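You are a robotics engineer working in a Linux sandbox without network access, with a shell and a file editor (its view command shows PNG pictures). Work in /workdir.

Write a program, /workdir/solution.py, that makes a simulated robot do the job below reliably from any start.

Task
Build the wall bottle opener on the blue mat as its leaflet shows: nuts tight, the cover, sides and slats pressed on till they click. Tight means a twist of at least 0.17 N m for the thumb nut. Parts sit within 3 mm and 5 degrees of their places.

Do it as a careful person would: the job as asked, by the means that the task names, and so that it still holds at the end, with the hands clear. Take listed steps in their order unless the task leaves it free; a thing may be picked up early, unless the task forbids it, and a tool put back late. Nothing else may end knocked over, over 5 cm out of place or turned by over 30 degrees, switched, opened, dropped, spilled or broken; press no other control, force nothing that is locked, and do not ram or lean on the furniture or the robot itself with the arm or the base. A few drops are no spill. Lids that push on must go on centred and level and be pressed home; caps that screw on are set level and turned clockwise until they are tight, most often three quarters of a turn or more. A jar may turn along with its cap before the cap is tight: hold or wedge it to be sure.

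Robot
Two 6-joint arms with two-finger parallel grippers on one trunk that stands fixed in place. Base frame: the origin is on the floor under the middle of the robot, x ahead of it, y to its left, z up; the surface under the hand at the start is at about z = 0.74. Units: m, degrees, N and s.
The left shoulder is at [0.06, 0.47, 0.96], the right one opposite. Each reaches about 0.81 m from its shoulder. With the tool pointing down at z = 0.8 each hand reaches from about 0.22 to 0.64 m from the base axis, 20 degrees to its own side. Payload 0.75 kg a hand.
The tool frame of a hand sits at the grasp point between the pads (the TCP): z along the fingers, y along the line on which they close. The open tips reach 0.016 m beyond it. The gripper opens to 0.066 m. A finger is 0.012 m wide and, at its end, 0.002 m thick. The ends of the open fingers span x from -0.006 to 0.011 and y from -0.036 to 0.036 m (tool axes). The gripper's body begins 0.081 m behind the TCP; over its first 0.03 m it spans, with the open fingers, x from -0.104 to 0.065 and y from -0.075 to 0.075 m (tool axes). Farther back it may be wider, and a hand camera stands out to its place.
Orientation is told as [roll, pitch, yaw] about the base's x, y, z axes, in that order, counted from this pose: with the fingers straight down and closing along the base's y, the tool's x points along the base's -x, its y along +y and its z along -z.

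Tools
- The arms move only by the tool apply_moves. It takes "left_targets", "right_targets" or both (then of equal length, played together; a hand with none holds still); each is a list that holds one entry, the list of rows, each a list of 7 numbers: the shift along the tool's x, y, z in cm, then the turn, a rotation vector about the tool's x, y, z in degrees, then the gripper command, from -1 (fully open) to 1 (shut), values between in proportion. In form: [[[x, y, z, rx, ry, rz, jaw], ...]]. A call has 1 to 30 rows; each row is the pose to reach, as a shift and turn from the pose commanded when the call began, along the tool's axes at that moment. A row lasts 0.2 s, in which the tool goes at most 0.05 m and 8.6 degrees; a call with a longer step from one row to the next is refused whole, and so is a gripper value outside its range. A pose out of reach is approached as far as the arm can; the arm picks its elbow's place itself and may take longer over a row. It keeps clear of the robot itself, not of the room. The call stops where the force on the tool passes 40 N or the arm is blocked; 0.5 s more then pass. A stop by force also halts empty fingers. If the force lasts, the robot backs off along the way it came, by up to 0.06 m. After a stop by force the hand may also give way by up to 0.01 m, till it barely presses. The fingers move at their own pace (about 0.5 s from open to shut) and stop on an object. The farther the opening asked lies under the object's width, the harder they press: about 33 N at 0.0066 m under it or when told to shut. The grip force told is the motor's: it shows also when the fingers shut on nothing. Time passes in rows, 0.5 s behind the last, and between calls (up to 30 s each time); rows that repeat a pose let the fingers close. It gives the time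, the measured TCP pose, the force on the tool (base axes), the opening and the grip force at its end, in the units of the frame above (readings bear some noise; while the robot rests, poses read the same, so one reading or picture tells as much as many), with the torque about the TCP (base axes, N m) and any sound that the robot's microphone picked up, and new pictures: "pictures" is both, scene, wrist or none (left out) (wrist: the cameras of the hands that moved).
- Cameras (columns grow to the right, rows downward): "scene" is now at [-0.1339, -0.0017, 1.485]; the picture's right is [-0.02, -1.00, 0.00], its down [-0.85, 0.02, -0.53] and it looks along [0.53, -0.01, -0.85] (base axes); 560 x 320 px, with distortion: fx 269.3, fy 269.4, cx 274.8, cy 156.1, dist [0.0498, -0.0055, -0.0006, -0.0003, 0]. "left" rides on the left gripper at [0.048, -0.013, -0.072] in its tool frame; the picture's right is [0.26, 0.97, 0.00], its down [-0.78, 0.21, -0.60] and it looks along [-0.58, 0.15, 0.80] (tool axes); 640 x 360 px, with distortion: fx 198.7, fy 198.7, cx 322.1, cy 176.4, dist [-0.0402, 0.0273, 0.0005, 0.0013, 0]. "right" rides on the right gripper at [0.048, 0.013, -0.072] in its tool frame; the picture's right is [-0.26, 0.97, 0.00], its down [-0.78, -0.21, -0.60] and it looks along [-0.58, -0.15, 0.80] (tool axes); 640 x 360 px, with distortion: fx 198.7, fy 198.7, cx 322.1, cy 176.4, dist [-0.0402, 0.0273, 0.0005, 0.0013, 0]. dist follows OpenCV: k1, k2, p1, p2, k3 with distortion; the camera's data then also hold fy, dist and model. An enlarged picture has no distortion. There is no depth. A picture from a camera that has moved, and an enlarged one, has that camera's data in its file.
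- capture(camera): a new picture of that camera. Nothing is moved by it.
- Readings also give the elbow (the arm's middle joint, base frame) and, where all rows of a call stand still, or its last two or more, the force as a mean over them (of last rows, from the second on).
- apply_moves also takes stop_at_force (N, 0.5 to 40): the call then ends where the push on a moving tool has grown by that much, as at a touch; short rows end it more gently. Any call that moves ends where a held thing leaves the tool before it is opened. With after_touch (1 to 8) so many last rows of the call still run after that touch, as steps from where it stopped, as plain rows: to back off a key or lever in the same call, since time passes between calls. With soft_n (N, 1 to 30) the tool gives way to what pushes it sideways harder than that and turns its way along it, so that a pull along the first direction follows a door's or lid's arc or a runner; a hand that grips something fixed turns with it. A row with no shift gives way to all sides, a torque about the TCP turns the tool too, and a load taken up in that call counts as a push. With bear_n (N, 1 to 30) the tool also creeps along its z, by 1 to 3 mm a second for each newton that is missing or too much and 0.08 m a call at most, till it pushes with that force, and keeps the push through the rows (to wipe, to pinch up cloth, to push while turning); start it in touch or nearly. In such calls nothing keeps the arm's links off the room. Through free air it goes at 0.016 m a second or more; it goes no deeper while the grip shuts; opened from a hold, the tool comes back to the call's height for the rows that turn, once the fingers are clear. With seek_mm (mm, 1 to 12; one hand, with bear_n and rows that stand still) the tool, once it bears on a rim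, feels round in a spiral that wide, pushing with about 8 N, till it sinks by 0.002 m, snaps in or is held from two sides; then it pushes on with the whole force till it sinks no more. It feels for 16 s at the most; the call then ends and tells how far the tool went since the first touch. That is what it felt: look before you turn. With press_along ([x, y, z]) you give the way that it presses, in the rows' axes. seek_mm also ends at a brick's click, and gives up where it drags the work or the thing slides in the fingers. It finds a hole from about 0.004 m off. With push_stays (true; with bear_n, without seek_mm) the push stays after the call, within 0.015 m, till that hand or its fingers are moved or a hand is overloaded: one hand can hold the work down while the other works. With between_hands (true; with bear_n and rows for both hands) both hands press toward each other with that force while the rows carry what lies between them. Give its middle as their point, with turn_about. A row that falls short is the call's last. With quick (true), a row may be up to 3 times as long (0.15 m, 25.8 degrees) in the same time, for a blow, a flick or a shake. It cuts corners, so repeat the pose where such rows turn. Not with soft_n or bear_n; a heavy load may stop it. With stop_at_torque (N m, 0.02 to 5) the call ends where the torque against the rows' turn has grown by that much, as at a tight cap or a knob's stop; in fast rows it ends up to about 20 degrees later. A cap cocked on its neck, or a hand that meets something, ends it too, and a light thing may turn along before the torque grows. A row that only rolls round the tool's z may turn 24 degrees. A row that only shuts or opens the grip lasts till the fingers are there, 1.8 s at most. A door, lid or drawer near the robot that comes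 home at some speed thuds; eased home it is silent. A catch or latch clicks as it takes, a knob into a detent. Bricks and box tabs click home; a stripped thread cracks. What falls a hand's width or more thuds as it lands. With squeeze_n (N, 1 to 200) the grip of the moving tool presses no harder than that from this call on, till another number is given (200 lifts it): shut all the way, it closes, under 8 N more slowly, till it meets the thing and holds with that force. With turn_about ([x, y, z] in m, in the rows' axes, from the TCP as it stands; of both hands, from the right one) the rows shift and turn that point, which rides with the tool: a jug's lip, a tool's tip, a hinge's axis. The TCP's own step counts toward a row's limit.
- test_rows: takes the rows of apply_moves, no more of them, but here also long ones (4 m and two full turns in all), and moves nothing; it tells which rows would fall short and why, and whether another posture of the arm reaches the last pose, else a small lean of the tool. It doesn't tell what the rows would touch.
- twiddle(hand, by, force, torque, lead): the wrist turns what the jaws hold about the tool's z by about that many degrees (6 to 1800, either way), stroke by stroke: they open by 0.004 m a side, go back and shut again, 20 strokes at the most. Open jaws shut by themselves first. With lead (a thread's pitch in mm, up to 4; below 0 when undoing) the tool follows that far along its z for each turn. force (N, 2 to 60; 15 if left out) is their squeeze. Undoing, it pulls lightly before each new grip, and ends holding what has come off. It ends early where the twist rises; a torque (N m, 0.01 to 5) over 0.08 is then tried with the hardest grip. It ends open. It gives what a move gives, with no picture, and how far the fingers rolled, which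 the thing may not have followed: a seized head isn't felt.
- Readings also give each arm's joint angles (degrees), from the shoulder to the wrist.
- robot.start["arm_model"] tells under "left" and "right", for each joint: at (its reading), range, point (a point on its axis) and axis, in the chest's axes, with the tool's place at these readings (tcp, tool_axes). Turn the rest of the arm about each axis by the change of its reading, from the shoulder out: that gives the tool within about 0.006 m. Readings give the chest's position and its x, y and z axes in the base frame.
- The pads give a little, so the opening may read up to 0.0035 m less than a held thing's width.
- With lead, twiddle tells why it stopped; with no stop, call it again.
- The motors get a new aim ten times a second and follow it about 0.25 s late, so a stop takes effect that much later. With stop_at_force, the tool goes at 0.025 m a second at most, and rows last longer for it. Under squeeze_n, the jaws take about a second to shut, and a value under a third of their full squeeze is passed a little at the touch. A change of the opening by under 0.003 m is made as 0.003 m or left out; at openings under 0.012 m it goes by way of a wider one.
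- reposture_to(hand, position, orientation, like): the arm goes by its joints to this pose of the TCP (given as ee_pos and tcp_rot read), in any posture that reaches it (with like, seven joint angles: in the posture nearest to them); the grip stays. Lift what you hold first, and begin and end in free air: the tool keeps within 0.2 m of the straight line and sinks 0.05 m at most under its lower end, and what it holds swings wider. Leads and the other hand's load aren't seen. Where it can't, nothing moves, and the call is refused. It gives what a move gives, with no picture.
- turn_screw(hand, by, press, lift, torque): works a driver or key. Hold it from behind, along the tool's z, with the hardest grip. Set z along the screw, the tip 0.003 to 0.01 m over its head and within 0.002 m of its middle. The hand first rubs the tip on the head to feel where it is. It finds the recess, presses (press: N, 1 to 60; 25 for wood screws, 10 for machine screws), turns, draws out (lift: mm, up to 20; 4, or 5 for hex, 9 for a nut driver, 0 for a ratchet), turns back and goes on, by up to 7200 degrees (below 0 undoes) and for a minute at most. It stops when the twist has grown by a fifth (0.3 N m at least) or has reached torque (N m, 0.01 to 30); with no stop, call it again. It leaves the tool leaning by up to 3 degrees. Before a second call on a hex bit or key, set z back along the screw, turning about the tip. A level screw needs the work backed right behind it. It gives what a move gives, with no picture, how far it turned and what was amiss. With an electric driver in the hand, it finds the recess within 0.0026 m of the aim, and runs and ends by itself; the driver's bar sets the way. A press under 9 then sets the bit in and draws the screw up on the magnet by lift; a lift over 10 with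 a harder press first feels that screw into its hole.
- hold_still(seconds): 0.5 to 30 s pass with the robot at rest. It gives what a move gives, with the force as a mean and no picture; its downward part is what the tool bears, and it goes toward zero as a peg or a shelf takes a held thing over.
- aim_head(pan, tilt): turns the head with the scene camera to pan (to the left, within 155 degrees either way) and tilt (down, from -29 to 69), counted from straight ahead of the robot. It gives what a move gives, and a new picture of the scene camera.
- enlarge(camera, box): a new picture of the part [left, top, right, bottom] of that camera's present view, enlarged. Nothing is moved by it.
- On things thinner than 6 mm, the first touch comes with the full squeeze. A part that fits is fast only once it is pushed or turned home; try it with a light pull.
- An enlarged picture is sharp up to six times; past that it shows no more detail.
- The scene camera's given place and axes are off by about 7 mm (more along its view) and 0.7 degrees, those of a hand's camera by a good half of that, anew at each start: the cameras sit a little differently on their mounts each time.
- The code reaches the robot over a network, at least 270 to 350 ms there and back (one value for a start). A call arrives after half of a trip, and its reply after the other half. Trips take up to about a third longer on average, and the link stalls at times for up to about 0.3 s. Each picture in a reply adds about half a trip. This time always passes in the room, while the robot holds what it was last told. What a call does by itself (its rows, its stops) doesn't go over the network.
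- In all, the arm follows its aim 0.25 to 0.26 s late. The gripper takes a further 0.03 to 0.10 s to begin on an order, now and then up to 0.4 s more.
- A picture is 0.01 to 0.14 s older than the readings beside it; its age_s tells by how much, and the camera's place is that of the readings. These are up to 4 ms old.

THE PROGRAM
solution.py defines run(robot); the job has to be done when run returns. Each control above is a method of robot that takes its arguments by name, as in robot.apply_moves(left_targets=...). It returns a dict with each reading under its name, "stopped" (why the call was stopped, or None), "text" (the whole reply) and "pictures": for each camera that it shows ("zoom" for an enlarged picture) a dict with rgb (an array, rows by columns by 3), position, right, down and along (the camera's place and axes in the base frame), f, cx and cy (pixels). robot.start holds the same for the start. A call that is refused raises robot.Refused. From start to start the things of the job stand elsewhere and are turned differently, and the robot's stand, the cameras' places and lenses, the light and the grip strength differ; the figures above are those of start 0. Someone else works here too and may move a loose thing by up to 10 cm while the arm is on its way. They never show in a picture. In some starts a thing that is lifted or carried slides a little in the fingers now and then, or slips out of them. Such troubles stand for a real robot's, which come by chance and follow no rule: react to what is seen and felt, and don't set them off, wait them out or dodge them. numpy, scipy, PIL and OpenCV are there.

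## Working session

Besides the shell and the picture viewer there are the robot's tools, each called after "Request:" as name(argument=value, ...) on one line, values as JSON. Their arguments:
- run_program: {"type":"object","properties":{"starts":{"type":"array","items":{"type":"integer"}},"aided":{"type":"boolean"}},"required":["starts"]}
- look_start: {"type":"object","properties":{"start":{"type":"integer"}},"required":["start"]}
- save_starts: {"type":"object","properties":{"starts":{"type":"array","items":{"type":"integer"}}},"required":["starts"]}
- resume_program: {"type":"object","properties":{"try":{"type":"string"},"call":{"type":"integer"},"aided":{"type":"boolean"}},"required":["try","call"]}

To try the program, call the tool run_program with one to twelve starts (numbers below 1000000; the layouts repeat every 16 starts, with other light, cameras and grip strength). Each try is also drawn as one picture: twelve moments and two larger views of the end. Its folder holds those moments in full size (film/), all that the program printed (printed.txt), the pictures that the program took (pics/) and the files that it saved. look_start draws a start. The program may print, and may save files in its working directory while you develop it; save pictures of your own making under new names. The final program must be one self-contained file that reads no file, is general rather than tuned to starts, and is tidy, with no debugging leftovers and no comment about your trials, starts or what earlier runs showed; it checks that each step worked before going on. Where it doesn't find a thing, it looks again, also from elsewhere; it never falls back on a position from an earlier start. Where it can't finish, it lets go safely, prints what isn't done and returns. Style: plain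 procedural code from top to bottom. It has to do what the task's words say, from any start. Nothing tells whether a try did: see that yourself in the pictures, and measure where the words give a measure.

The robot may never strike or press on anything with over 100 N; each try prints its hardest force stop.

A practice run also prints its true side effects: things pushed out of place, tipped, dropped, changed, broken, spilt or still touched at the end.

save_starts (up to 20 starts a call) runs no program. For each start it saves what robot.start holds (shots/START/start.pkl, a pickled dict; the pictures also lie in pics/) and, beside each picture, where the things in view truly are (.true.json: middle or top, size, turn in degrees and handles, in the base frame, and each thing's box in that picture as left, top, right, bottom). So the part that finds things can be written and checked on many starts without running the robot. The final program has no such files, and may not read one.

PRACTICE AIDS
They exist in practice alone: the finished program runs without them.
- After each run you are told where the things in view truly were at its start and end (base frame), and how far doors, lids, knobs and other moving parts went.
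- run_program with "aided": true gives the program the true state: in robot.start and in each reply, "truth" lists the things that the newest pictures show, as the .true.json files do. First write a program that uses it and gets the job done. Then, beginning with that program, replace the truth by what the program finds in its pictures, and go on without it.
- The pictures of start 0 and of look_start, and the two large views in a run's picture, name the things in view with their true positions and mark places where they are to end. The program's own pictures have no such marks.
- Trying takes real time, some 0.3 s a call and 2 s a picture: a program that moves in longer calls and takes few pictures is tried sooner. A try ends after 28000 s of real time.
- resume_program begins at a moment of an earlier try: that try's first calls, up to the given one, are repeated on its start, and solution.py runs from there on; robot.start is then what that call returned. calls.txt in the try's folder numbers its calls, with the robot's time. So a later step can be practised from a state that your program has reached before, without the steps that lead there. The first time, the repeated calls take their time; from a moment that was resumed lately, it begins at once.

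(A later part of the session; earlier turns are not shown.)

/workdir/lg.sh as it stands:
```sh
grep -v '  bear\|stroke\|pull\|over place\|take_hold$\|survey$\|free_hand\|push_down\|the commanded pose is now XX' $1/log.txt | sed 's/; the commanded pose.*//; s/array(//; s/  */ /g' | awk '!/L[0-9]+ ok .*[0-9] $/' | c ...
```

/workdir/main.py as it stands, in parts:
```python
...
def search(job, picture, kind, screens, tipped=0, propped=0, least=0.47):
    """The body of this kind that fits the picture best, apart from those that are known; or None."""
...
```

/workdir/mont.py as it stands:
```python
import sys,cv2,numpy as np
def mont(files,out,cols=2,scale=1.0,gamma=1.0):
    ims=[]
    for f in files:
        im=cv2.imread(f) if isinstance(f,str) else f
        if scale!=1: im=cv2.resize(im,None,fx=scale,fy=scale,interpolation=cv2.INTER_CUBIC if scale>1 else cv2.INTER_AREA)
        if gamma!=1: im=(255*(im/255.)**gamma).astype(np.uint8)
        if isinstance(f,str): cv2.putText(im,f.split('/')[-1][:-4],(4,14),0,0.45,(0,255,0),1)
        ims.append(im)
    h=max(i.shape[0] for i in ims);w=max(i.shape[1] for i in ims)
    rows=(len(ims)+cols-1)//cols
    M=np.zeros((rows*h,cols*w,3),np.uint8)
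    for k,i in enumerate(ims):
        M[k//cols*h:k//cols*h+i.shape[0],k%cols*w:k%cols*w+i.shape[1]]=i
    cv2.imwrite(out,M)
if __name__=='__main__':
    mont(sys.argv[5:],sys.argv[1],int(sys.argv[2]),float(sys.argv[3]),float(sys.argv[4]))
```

```bash
cd /workdir; for s in 112 114 119 120 123; do echo "== $s"; sh lg.sh runs/042_start$s | grep 'PLAN\|FAILED\|FALSE\|BAD\|FOUND\|INJ\|left the' | awk '/PLAN nut/{p=1} /PLAN bottom/{p=0} p' | sed 's/true \[.*err/err/' | cut -c1-110; done | head -210
```

```text
== 112
#92 PLAN nut ('fit', 'left', 1.8, 40, [ 0., 0., 12.]))
#104 INJECTED LIFT DROP nut
#104 FAILED nut
 #113 F1 scene ['nut'] FOUND nut 0.86 err [ 0.1 1.8 -0.4] tilt 0/0
#113 PLAN nut ('fit', 'left', 1.7, 25, [ 0., -0., 12.]))
#125 INJECTED LIFT DROP nut
#125 FAILED nut
 #134 F2 scene ['nut'] FOUND nut 0.82 err [ 0.7 1.7 -0.1] tilt 0/0
#134 PLAN nut ('fit', 'left', 2.0, 25, [-0., 0., 12.]))
#148 INJECTED LIFT DROP nut
#148 FAILED nut
 #157 F3 scene ['nut'] FOUND nut 0.83 err [ 0.5 1.4 -0.3] tilt 0/0
#157 PLAN nut ('fit', 'left', 2.2, 20, [ 0., -0., 12.]))
#305 PLAN nut ('fit', 'left', 2.8, 40, [-0., -0., 12.]))
#461 PLAN slug ('fit', 'left', 1.6, 25, [ 0., 0., 12.]))
#488 PLAN cover ('fit', 'right', 2.3, 40, [ 0., 0., 11.]))
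== 114
#87 PLAN nut ('fit', 'left', 2.6, 15, [ 0., 0., 12.]))
#97 INJECTED LIFT DROP nut
#97 FAILED nut
 #106 F1 scene ['nut'] FOUND nut 0.79 err [-0.8 0.5 -0.1] tilt 0/0
#106 PLAN nut ('fit', 'left', 1.4, 40, [-0., -0., 12.]))
#110 take_hold FALSE
#110 PLAN nut ('fit', 'left', 3.9, 15, [ 0., 0., 12.]))
 #113 L19 BAD x5 m0.48 brd 0.66/457 cam 22.1/0.7 nut 0.29/9 w0.05 err [0.7 2. 3.8] tilt 180/0
#113 take_hold FALSE
#113 FAILED nut
 #120 F2 scene ['nut'] FOUND nut 0.80 err [ 0.4 1.1 -0.6] tilt 0/0
 #120 F3 scene ['nut'] FOUND nut 0.79 err [-0.9 0.7 -0.2] tilt 0/0
#120 PLAN nut ('fit', 'left', 3.4, 30, [ 0., 0., 12.]))
#280 PLAN nut ('rest', 'left', 5.8, 15, [ 0., 0., 12.]))
#302 PLAN nut ('fit', 'left', 1.0, 30, [ 0., -0., 12.]))
#487 PLAN slug ('rest', 'right', 6.7, 25, [-0., -0., 12.]))
#509 PLAN slug ('fit', 'left', 2.3, 35, [ 0., 0., 12.]))
#537 PLAN cover ('rest', 'right', 6.0, 35, [-0., -0., 11.]))
#560 PLAN cover ('rest', 'right', 1.6, -60, [-0., -0., 11.]))
#563 take_hold FALSE
#563 PLAN cover ('fit', 'left', 1.6, 35, [-0., 0., 11.]))
#569 take_hold FALSE
#569 PLAN cover ('fit', 'left', 1.6, 35, [-0., -0., 11.]))
#578 INJECTED LIFT DROP cover
#578 FAILED cover
 #587 F4 scene ['cover'] FOUND cover 0.74 err [-1.2 0.4 -0.6] tilt 0/0
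#587 PLAN cover ('fit', 'left', 2.0, 35, [-0., 0., 11.]))
== 119
#92 PLAN nut ('fit', 'left', 1.1, 35, [ 0., -0., 12.]))
#107 INJECTED LIFT DROP nut
#107 FAILED nut
 #114 F1 scene ['nut'] FOUND nut 0.82 err [-0.3 1.5 -0. ] tilt 0/0
#114 PLAN nut ('fit', 'left', 0.6, 30, [ 0., 0., 12.]))
#125 INJECTED DROP nut 14 26
#125 FAILED nut
 #131 F2 scene ['nut'] FOUND nut 0.74 err [-0.9 0.5 -1.8] tilt 180/172
#131 PLAN nut ('rest', 'left', 3.6, 35, [-0., -0., 12.]))
#152 PLAN nut ('rest', 'right', 0.5, 60, [-0., -0., 12.]))
#163 INJECTED LIFT DROP nut
#163 FAILED nut
 #169 F3 scene ['nut'] FOUND nut 0.49 err [ 0.5 -0.7 -1.5] tilt 0/90
#169 PLAN nut ('fit', 'left', 2.3, 30, [ 0., 0., 12.]))
#173 take_hold FALSE
#173 PLAN nut ('rest', 'right', 0.6, 65, [ 0., -0., 12.]))
 #178 L24 BAD x1 m0.81 brd 0.00/0 cam 0.5/0.1 nut 0.51/219 w0.30 err [ 4.1 -5.7 0.6] tilt 89/90
#178 take_hold FALSE
#178 FAILED nut
 #182 F4 scene ['nut'] FOUND nut 0.52 err [-0.1 -3.1 -1.5] tilt 0/90
#182 PLAN nut ('fit', 'left', 1.4, 40, [-0., 0., 12.]))
#192 INJECTED LIFT DROP nut
#192 FAILED nut
 #199 F5 scene ['nut'] FOUND nut 0.82 err [0.1 1.1 0.4] tilt 0/0
#199 PLAN nut ('fit', 'left', 2.1, 40, [-0., -0., 12.]))
#367 PLAN nut ('fit', 'left', 1.8, 35, [ 0., 0., 12.]))
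#371 take_hold FALSE
#371 PLAN nut ('rest', 'right', 0.6, -60, [ 0., -0., 12.]))
#391 put_down FALSE
#391 FAILED nut
#408 PLAN nut ('fit', 'left', 3.7, 40, [ 0., -0., 12.]))
#573 PLAN slug ('rest', 'right', 6.6, 25, [ 0., -0., 12.]))
#594 PLAN slug ('fit', 'left', 4.1, 40, [-0., -0., 12.]))
#604 !! None stopped in row 6 (left hand): the held thing left the tool
#604 FAILED slug
 #612 F6 scene ['slug'] FOUND slug 0.58 err [ 0.8 -1.1 -0.9] tilt 0/90
#612 PLAN slug ('fit', 'left', 4.2, 35, [-0., 0., 12.]))
#616 take_hold FALSE
#616 PLAN slug ('rest', 'right', 2.3, 70, [ 0., 0., 12.]))
 #621 L63 BAD x5 m0.72 brd 0.00/0 cam 3.0/0.3 slug 0.47/141 w0.45 err [ 2.6 -2.2 0.4] tilt 83/90
#621 take_hold FALSE
#621 FAILED slug
 #625 F7 scene ['slug'] FOUND slug 0.57 err [ 0.8 -1.1 -0.9] tilt 0/90
#625 PLAN slug ('fit', 'left', 5.0, 30, [-0., -0., 12.]))
#629 take_hold FALSE
#629 PLAN slug ('rest', 'right', 2.0, 70, [-0., -0., 12.]))
#634 take_hold FALSE
#634 PLAN slug ('rest', 'right', 2.3, -70, [ 0., -0., 12.]))
#651 PLAN slug ('fit', 'left', 5.6, 30, [-0., -0., 12.]))
#684 PLAN cover ('rest', 'right', 6.2, 45, [ 0., -0., 11.]))
#707 PLAN cover ('fit', 'left', 2.1, 35, [-0., -0., 11.]))
== 120
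#99 PLAN nut ('fit', 'left', 1.7, 35, [ 0., -0., 12.]))
#108 INJECTED LIFT DROP nut
#108 FAILED nut
 #117 F1 scene ['nut'] FOUND nut 0.82 err [ 0.2 3.1 -0.5] tilt 0/0
#117 PLAN nut ('fit', 'left', 0.6, 5, [-0., 0., 12.]))
#127 INJECTED LIFT DROP nut
#127 FAILED nut
 #136 F2 scene ['nut'] FOUND nut 0.58 err [-1.2 -3. -2. ] tilt 0/90
#136 PLAN nut ('fit', 'left', 0.5, 15, [-0., 0., 12.]))
#140 take_hold FALSE
#140 PLAN nut ('rest', 'left', 2.2, 0, [ 0., 0., 11.]))
 #143 L20 BAD x5 m0.63 brd 0.00/0 cam 4.1/0.4 nut 0.46/228 w0.44 err [ 1. 4.8 -2.5] tilt 92/90
#143 take_hold FALSE
#143 FAILED nut
 #150 F3 scene ['nut'] FOUND nut 0.59 err [-1.5 -3. -2. ] tilt 0/90
#150 PLAN nut ('fit', 'left', 1.0, 10, [-0., 0., 12.]))
#154 take_hold FALSE
#154 PLAN nut ('rest', 'left', 0.7, -65, [-0., -0., 12.]))
#171 put_down FALSE
#171 FAILED nut
 #181 F4 scene ['nut'] FOUND nut 0.61 err [-0.5 -3.9 -1.6] tilt 0/90
#181 PLAN nut ('fit', 'left', 1.6, 20, [-0., 0., 12.]))
#185 take_hold FALSE
#185 PLAN nut ('rest', 'right', 0.7, -65, [-0., 0., 12.]))
#206 PLAN nut ('fit', 'left', 1.7, 30, [ 0., 0., 12.]))
#369 PLAN nut ('fit', 'left', 2.1, 35, [ 0., 0., 12.]))
#510 PLAN slug ('rest', 'right', 3.9, 20, [-0., -0., 12.]))
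#533 PLAN slug ('fit', 'left', 1.2, 20, [ 0., -0., 12.]))
#539 take_hold FALSE
#539 PLAN slug ('fit', 'left', 1.5, 25, [-0., 0., 12.]))
#570 PLAN cover ('rest', 'right', 4.0, 25, [-0., -0., 11.]))
#585 INJECTED LIFT DROP cover
#585 FAILED cover
 #594 F5 scene ['cover'] FOUND cover 0.84 err [ 0.2 0.7 -0.7] tilt 0/0
#594 PLAN cover ('rest', 'right', 4.3, 35, [ 0., 0., 11.]))
#615 PLAN cover ('fit', 'left', 1.0, 25, [ 0., -0., 11.]))
== 123
#93 PLAN nut ('fit', 'left', 3.6, 35, [-0., 0., 12.]))
#107 INJECTED DROP nut 2 10
#107 FAILED nut
 #115 F1 scene ['nut'] FOUND nut 0.66 err [ 0.3 5.4 -0.1] tilt 90/57
#115 PLAN nut ('rest', 'left', 2.4, -70, [-0., -0., 12.]))
#119 take_hold FALSE
#119 PLAN nut ('rest', 'left', 3.3, -70, [ 0., 0., 12.]))
#128 INJECTED LIFT DROP nut
#128 FAILED nut
 #137 F2 scene ['nut'] FOUND nut 0.59 err [2.9 8.3 0.1] tilt 90/57
#137 PLAN nut ('rest', 'left', 2.7, 70, [-0., -0., 12.]))
#141 take_hold FALSE
#141 PLAN nut ('rest', 'left', 2.5, -70, [-0., 0., 12.]))
#158 PLAN nut ('rest', 'right', 0.7, 65, [-0., -0., 12.]))
#167 !! None stopped in row 7 (right hand): the held thing left the tool
#167 FAILED nut
 #176 F3 scene ['nut'] FOUND nut 0.58 err [-0.3 1. -0.4] tilt 62/90
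#176 PLAN nut ('rest', 'right', 0.7, -60, [-0., 0., 12.]))
#180 take_hold FALSE
#180 PLAN nut ('rest', 'right', 0.6, -70, [ 0., 0., 12.]))
#185 take_hold FALSE
#185 PLAN nut ('rest', 'right', 0.6, 65, [ 0., -0., 12.]))
#189 take_hold FALSE
#189 PLAN nut ('rest', 'right', 0.7, 70, [-0., 0., 12.]))
#206 PLAN nut ('fit', 'left', 1.6, 30, [-0., 0., 12.]))
#374 PLAN nut ('fit', 'left', 1.4, 35, [ 0., -0., 12.]))
#386 INJECTED LIFT DROP nut
#386 FAILED nut
 #395 F4 scene ['nut'] FOUND nut 0.78 err [1.1 0.6 0.1] tilt 0/0
#395 PLAN nut ('fit', 'left', 2.1, 30, [-0., 0., 12.]))
#405 INJECTED LIFT DROP nut
#405 FAILED nut
 #414 F5 scene ['nut'] FOUND nut 0.77 err [0.9 0.3 0.2] tilt 0/0
#414 PLAN nut ('fit', 'left', 2.2, 45, [-0., 0., 12.]))
#566 PLAN slug ('rest', 'right', 4.3, 30, [-0., -0., 12.]))
#588 PLAN slug ('fit', 'left', 1.3, 20, [ 0., -0., 12.]))
#620 PLAN cover ('rest', 'right', 3.5, 20, [-0., 0., 11.]))
#624 take_hold FALSE
#624 PLAN cover ('rest', 'right', 3.4, 15, [ 0., 0., 11.]))
#643 PLAN cover ('fit', 'left', 0.7, 25, [ 0., 0., 11.]))
```

```bash
cd /workdir; grep -h ' L[0-9]* .* \(nut\|slug\|cover\) .*tilt' runs/042_*/log.txt -H | awk '{for(i=1;i<=NF;i++) if($i=="tilt"){split($(i+1),a,"/"); d=a[1]-a[2]; if(d<0)d=-d; if(d>20 && !($0~/slug/ && d>160)) print}}' | sed 's/runs\/042_start//; s/log.txt://; s/  */ /g' | cut -c1-170; sh lg.sh runs/042_start114 | sed -n '/^#106/,/^#120/p; /^#537/,/^#578/p'
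```

```text
114/ #110 L18 ok x5 m0.55 brd 0.84/45 cam 2.5/0.5 nut 0.64/187 w0.17 true [-203. 1. 8.] err [-29.6 -61.3 9.4] tilt 141/0
114/ #113 L19 BAD x5 m0.48 brd 0.66/457 cam 22.1/0.7 nut 0.29/9 w0.05 true [ -0. -81. 8.] err [0.7 2. 3.8] tilt 180/0
114/ #560 L63 ok x5 m0.66 brd 0.65/43 cam 0.4/0.2 cover 0.72/163 w0.23 true [ -42. -216. 15.] err [-11.9 -0.6 12.2] tilt 153/0
120/ #154 L21 ok x5 m0.58 brd 0.00/0 cam 1.4/0.1 nut 0.58/208 w0.41 true [ -3. -269. 10.] err [ 1.4 -8.2 -1.7] tilt 120/90
120/ #157 L22 ok x5 m0.67 brd 0.00/0 cam 0.5/0.2 nut 0.60/202 w0.46 true [ -3. -269. 10.] err [ 1.1 -9.2 -4.9] tilt 118/90
#106 PLAN nut ('fit', 'left', 1.4, 40, [-0., -0., 12.]))
 #110 L18 ok x5 m0.55 brd 0.84/45 cam 2.5/0.5 nut 0.64/187 w0.17 true [-203. 1. 8.] err [-29.6 -61.3 9.4] tilt 141/0
#110 take_hold FALSE
#110 PLAN nut ('fit', 'left', 3.9, 15, [ 0., 0., 12.]))
 #113 L19 BAD x5 m0.48 brd 0.66/457 cam 22.1/0.7 nut 0.29/9 w0.05 true [ -0. -81. 8.] err [0.7 2. 3.8] tilt 180/0
#113 take_hold FALSE
#113 FAILED nut
 #120 F2 scene ['nut'] FOUND nut 0.80 true [-203. 1. 8.] err [ 0.4 1.1 -0.6] tilt 0/0
 #120 F3 scene ['nut'] FOUND nut 0.79 true [ -0. -81. 8.] err [-0.9 0.7 -0.2] tilt 0/0
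#120 PLAN nut ('fit', 'left', 3.4, 30, [ 0., 0., 12.]))
#537 L60 ok x5 m0.67 brd 0.67/513 cam 0.8/0.1 slug 0.82/184 w0.77 true [16. 0. 30.] err [ 0.1 -0. 0.5] tilt 0/0
#537 PLAN cover ('rest', 'right', 6.0, 35, [-0., -0., 11.]))
 #543 L61 ok x1 m0.92 brd 0.91/24 cam 2.4/0.1 cover 0.94/218 w0.92 true [265. 106. 11.] err [ 1. -0.8 -0.1] tilt 0/0
#549 put_down
 #553 L62 ok x1 m0.73 brd 0.75/108 cam 2.1/0.5 cover 0.92/204 w0.86 true [ -43. -221. 55.] err [-0.2 -4. 1.2] tilt 1/1 at [ 1.6 4.1 41.4 0.1 -1.4 -0.4]
 #560 L63 ok x5 m0.66 brd 0.65/43 cam 0.4/0.2 cover 0.72/163 w0.23 true [ -42. -216. 15.] err [-11.9 -0.6 12.2] tilt 153/0
#560 PLAN cover ('rest', 'right', 1.6, -60, [-0., -0., 11.]))
 #563 L64 ok x5 m0.58 brd 0.68/146 cam 5.2/0.5 cover 0.84/129 w0.71 true [ -42. -216. 15.] err [ 0.2 -2.5 1.8] tilt 1/0
#563 take_hold FALSE
#563 PLAN cover ('fit', 'left', 1.6, 35, [-0., 0., 11.]))
 #569 L65 ok x1 m0.71 brd 0.72/171 cam 1.3/0.1 cover 0.84/203 w0.79 true [ -42. -216. 15.] err [-7.2 -3.2 1.9] tilt 1/0
#569 take_hold FALSE
#569 PLAN cover ('fit', 'left', 1.6, 35, [-0., -0., 11.]))
 #572 L66 ok x4 m0.70 brd 0.76/179 cam 0.3/0.1 cover 0.80/224 w0.74 true [ -42. -216. 15.] err [-5.9 -3.6 1.9] tilt 1/0
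#578 INJECTED LIFT DROP cover
```

```bash
cd /workdir; export PYTHONPATH=.:$PYTHONPATH OMP_NUM_THREADS=1; python3 mont.py v/x.png 1 1 1 runs/042_start114/L018.jpg runs/042_start114/L063.jpg runs/042_start114/L065.jpg
```

```text
(no output)
```

View /workdir/v/x.png

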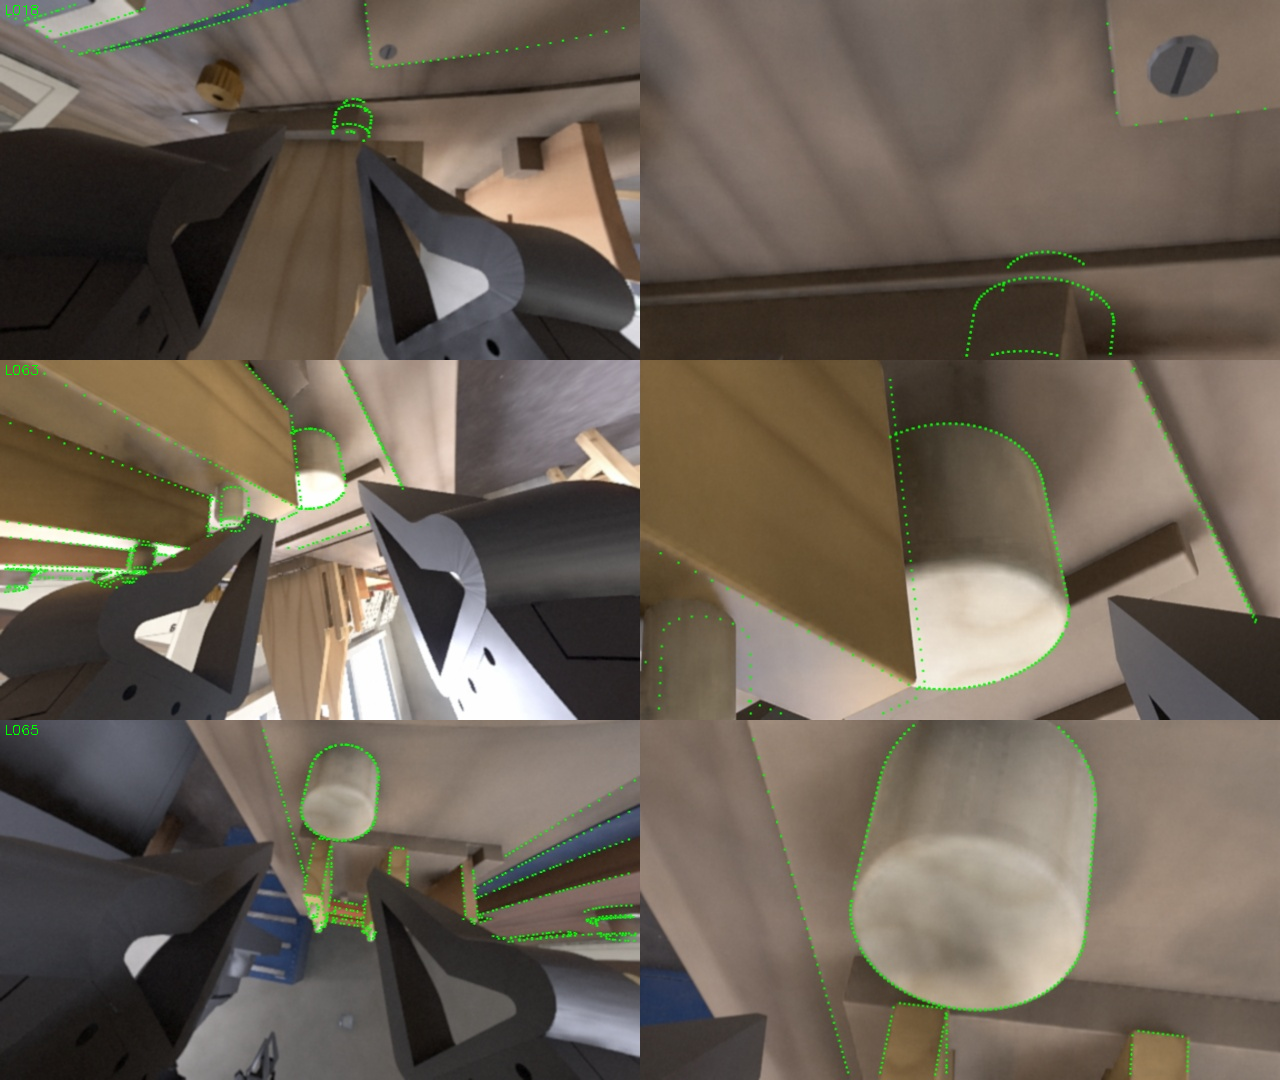

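```bash
cd /workdir; python3 - <<'EOF'
import re,glob,numpy as np
R={}
for lg in sorted(glob.glob('runs/042*/log.txt')):
    for l in open(lg):
        m=re.search(r' L(\d+) (ok|BAD) .* (\w+) (\d\.\d\d)/(\d+) w(\d\.\d\d) true \[(.*?)\] err \[(.*?)\] tilt (\d+)/(\d+)(.*)',l)
        if m and m[3]!='board' and ' at ' not in m[11]:
            e=np.linalg.norm(np.array(m[8].split(),float));t=np.array(m[7].split(),float)
            onboard=abs(t[1])<60 and t[2]>22
            R.setdefault((m[3],e>15,onboard),[]).append((float(m[6]),float(m[4]),int(m[5]),lg[14:17]+'/'+m[1]))
for k,v in sorted(R.items()):
    v=sorted(v);print(k,len(v),' '.join('%.2f(%.2f/%d %s)'%x for x in (v[::-1][:6] if k[1] else v[:5])))
EOF
```

```text
('bottom', np.False_, np.False_) 10 0.55(0.79/212 114/72) 0.60(0.64/211 125/55) 0.64(0.68/214 115/56) 0.66(0.71/207 112/57) 0.67(0.69/209 125/54)
('bottom', np.False_, np.True_) 9 0.58(0.73/212 121/71) 0.61(0.83/211 120/76) 0.67(0.80/218 114/77) 0.68(0.71/225 125/60) 0.69(0.74/217 113/61)
('cover', np.False_, np.False_) 22 0.71(0.84/129 114/64) 0.74(0.80/224 114/66) 0.77(0.82/203 114/67) 0.79(0.84/203 114/65) 0.79(0.86/218 120/62)
('cover', np.False_, np.True_) 15 0.72(0.83/223 114/71) 0.79(0.88/214 119/76) 0.82(0.91/222 121/60) 0.86(0.93/216 125/53) 0.87(0.92/221 120/65)
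('cover', np.True_, np.False_) 1 0.23(0.72/163 114/63)
('nut', np.False_, np.False_) 66 0.05(0.29/9 114/19) 0.30(0.51/219 119/24) 0.41(0.58/208 120/21) 0.44(0.46/228 120/20) 0.45(0.68/209 123/24)
('nut', np.False_, np.True_) 180 0.36(0.48/253 113/25) 0.62(0.64/253 114/41) 0.62(0.67/238 116/29) 0.63(0.68/250 112/37) 0.64(0.67/259 119/48)
('nut', np.True_, np.False_) 1 0.17(0.64/187 114/18)
('opener', np.False_, np.False_) 11 0.48(0.66/263 114/12) 0.54(0.69/402 113/12) 0.62(0.77/310 112/12) 0.66(0.75/333 121/14) 0.66(0.77/337 123/12)
('opener', np.False_, np.True_) 10 0.55(0.79/300 120/16) 0.56(0.80/341 121/18) 0.58(0.80/339 123/16) 0.60(0.76/395 115/18) 0.61(0.84/265 114/16)
('plinth', np.False_, np.False_) 13 0.89(0.95/304 112/7) 0.91(0.95/289 120/7) 0.92(0.94/292 114/7) 0.92(0.95/290 115/7) 0.92(0.95/294 125/7)
('plinth', np.False_, np.True_) 22 0.79(0.91/294 115/13) 0.81(0.89/273 123/11) 0.82(0.92/252 121/13) 0.84(0.88/267 119/11) 0.84(0.92/285 114/11)
('side', np.False_, np.False_) 19 0.56(0.73/320 121/74) 0.61(0.68/390 119/99) 0.61(0.70/396 120/77) 0.61(0.78/333 119/91) 0.62(0.65/378 112/74)
('side', np.False_, np.True_) 21 0.48(0.70/442 120/85) 0.56(0.77/485 121/80) 0.58(0.76/450 123/88) 0.62(0.72/470 115/66) 0.62(0.88/379 113/68)
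('slat', np.False_, np.False_) 50 0.40(0.78/243 113/113) 0.46(0.54/283 113/124) 0.54(0.69/343 113/183) 0.56(0.62/333 113/187) 0.58(0.63/320 113/205)
('slat', np.False_, np.True_) 16 0.74(0.81/289 123/101) 0.76(0.84/344 125/89) 0.78(0.89/313 115/81) 0.79(0.84/314 123/106) 0.79(0.85/309 120/105)
('slat', np.True_, np.False_) 4 0.40(0.52/309 113/130) 0.30(0.54/145 113/83) 0.26(0.50/308 113/131) 0.15(0.21/251 113/135)
('slug', np.False_, np.False_) 27 0.45(0.47/141 119/63) 0.46(0.56/136 119/65) 0.49(0.58/235 119/68) 0.59(0.73/198 119/69) 0.65(0.71/256 120/53)
('slug', np.False_, np.True_) 9 0.74(0.79/177 125/48) 0.74(0.79/179 115/50) 0.77(0.82/184 114/60) 0.77(0.82/193 119/73) 0.78(0.83/204 123/66)
```

```bash
cd /workdir; export PYTHONPATH=.:$PYTHONPATH OMP_NUM_THREADS=1; python3 mont.py v/x.png 1 1 1 runs/042_start114/L019.jpg runs/042_start119/L024.jpg runs/042_start120/L021.jpg; sh lg.sh runs/042_start120 | sed -n '/^#136/,/^#206/p'
```

```text
#136 PLAN nut ('fit', 'left', 0.5, 15, [-0., 0., 12.]))
 #140 L19 ok x5 m0.59 brd 0.00/0 cam 0.9/0.4 nut 0.64/212 w0.62 true [ -3. -269. 10.] err [-0.4 5.8 -2.3] tilt 92/90
#140 take_hold FALSE
#140 PLAN nut ('rest', 'left', 2.2, 0, [ 0., 0., 11.]))
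 #143 L20 BAD x5 m0.63 brd 0.00/0 cam 4.1/0.4 nut 0.46/228 w0.44 true [ -3. -269. 10.] err [ 1. 4.8 -2.5] tilt 92/90
#143 take_hold FALSE
#143 FAILED nut
 #150 F3 scene ['nut'] FOUND nut 0.59 true [ -3. -269. 10.] err [-1.5 -3. -2. ] tilt 0/90
#150 PLAN nut ('fit', 'left', 1.0, 10, [-0., 0., 12.]))
 #154 L21 ok x5 m0.58 brd 0.00/0 cam 1.4/0.1 nut 0.58/208 w0.41 true [ -3. -269. 10.] err [ 1.4 -8.2 -1.7] tilt 120/90
#154 take_hold FALSE
#154 PLAN nut ('rest', 'left', 0.7, -65, [-0., -0., 12.]))
 #157 L22 ok x5 m0.67 brd 0.00/0 cam 0.5/0.2 nut 0.60/202 w0.46 true [ -3. -269. 10.] err [ 1.1 -9.2 -4.9] tilt 118/90
#161 put_down
 #167 L23 ok x5 m0.55 brd 0.87/13 cam 4.9/1.3 nut 0.54/250 w0.43 true [ 233. -237. 50.] err [ -5.1 -11. 3.7] tilt 98/93 at [-7.4 45.5 -2. 8.1 -0. 1.2]
#171 put_down FALSE
#171 FAILED nut
 #181 F4 scene ['nut'] FOUND nut 0.61 true [ 239. -234. 10.] err [-0.5 -3.9 -1.6] tilt 0/90
#181 PLAN nut ('fit', 'left', 1.6, 20, [-0., 0., 12.]))
 #185 L24 ok x5 m0.62 brd 0.94/45 cam 7.7/1.5 nut 0.66/273 w0.64 true [ 239. -234. 10.] err [-2.2 -3.1 -0.5] tilt 89/90
#185 take_hold FALSE
#185 PLAN nut ('rest', 'right', 0.7, -65, [-0., 0., 12.]))
 #191 L25 ok x5 m0.73 brd 0.00/0 cam 2.6/0.4 nut 0.69/251 w0.62 true [ 239. -234. 10.] err [-2.2 -6.1 0. ] tilt 91/90
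#195 put_down
 #200 L26 ok x1 m0.73 brd 0.91/184 cam 5.8/0.8 nut 0.75/254 w0.71 true [ 230. -114. 47.] err [-0.7 -1.4 -0.2] tilt 1/1 at [-3.7 -3.5 38.6 -0.8 0. 0.8]
 #206 L27 ok x1 m0.74 brd 0.93/163 cam 0.8/0.0 nut 0.71/222 w0.68 true [ 233. -119. 8.] err [-0.5 -2.1 0.2] tilt 0/0
#206 PLAN nut ('fit', 'left', 1.7, 30, [ 0., 0., 12.]))
```

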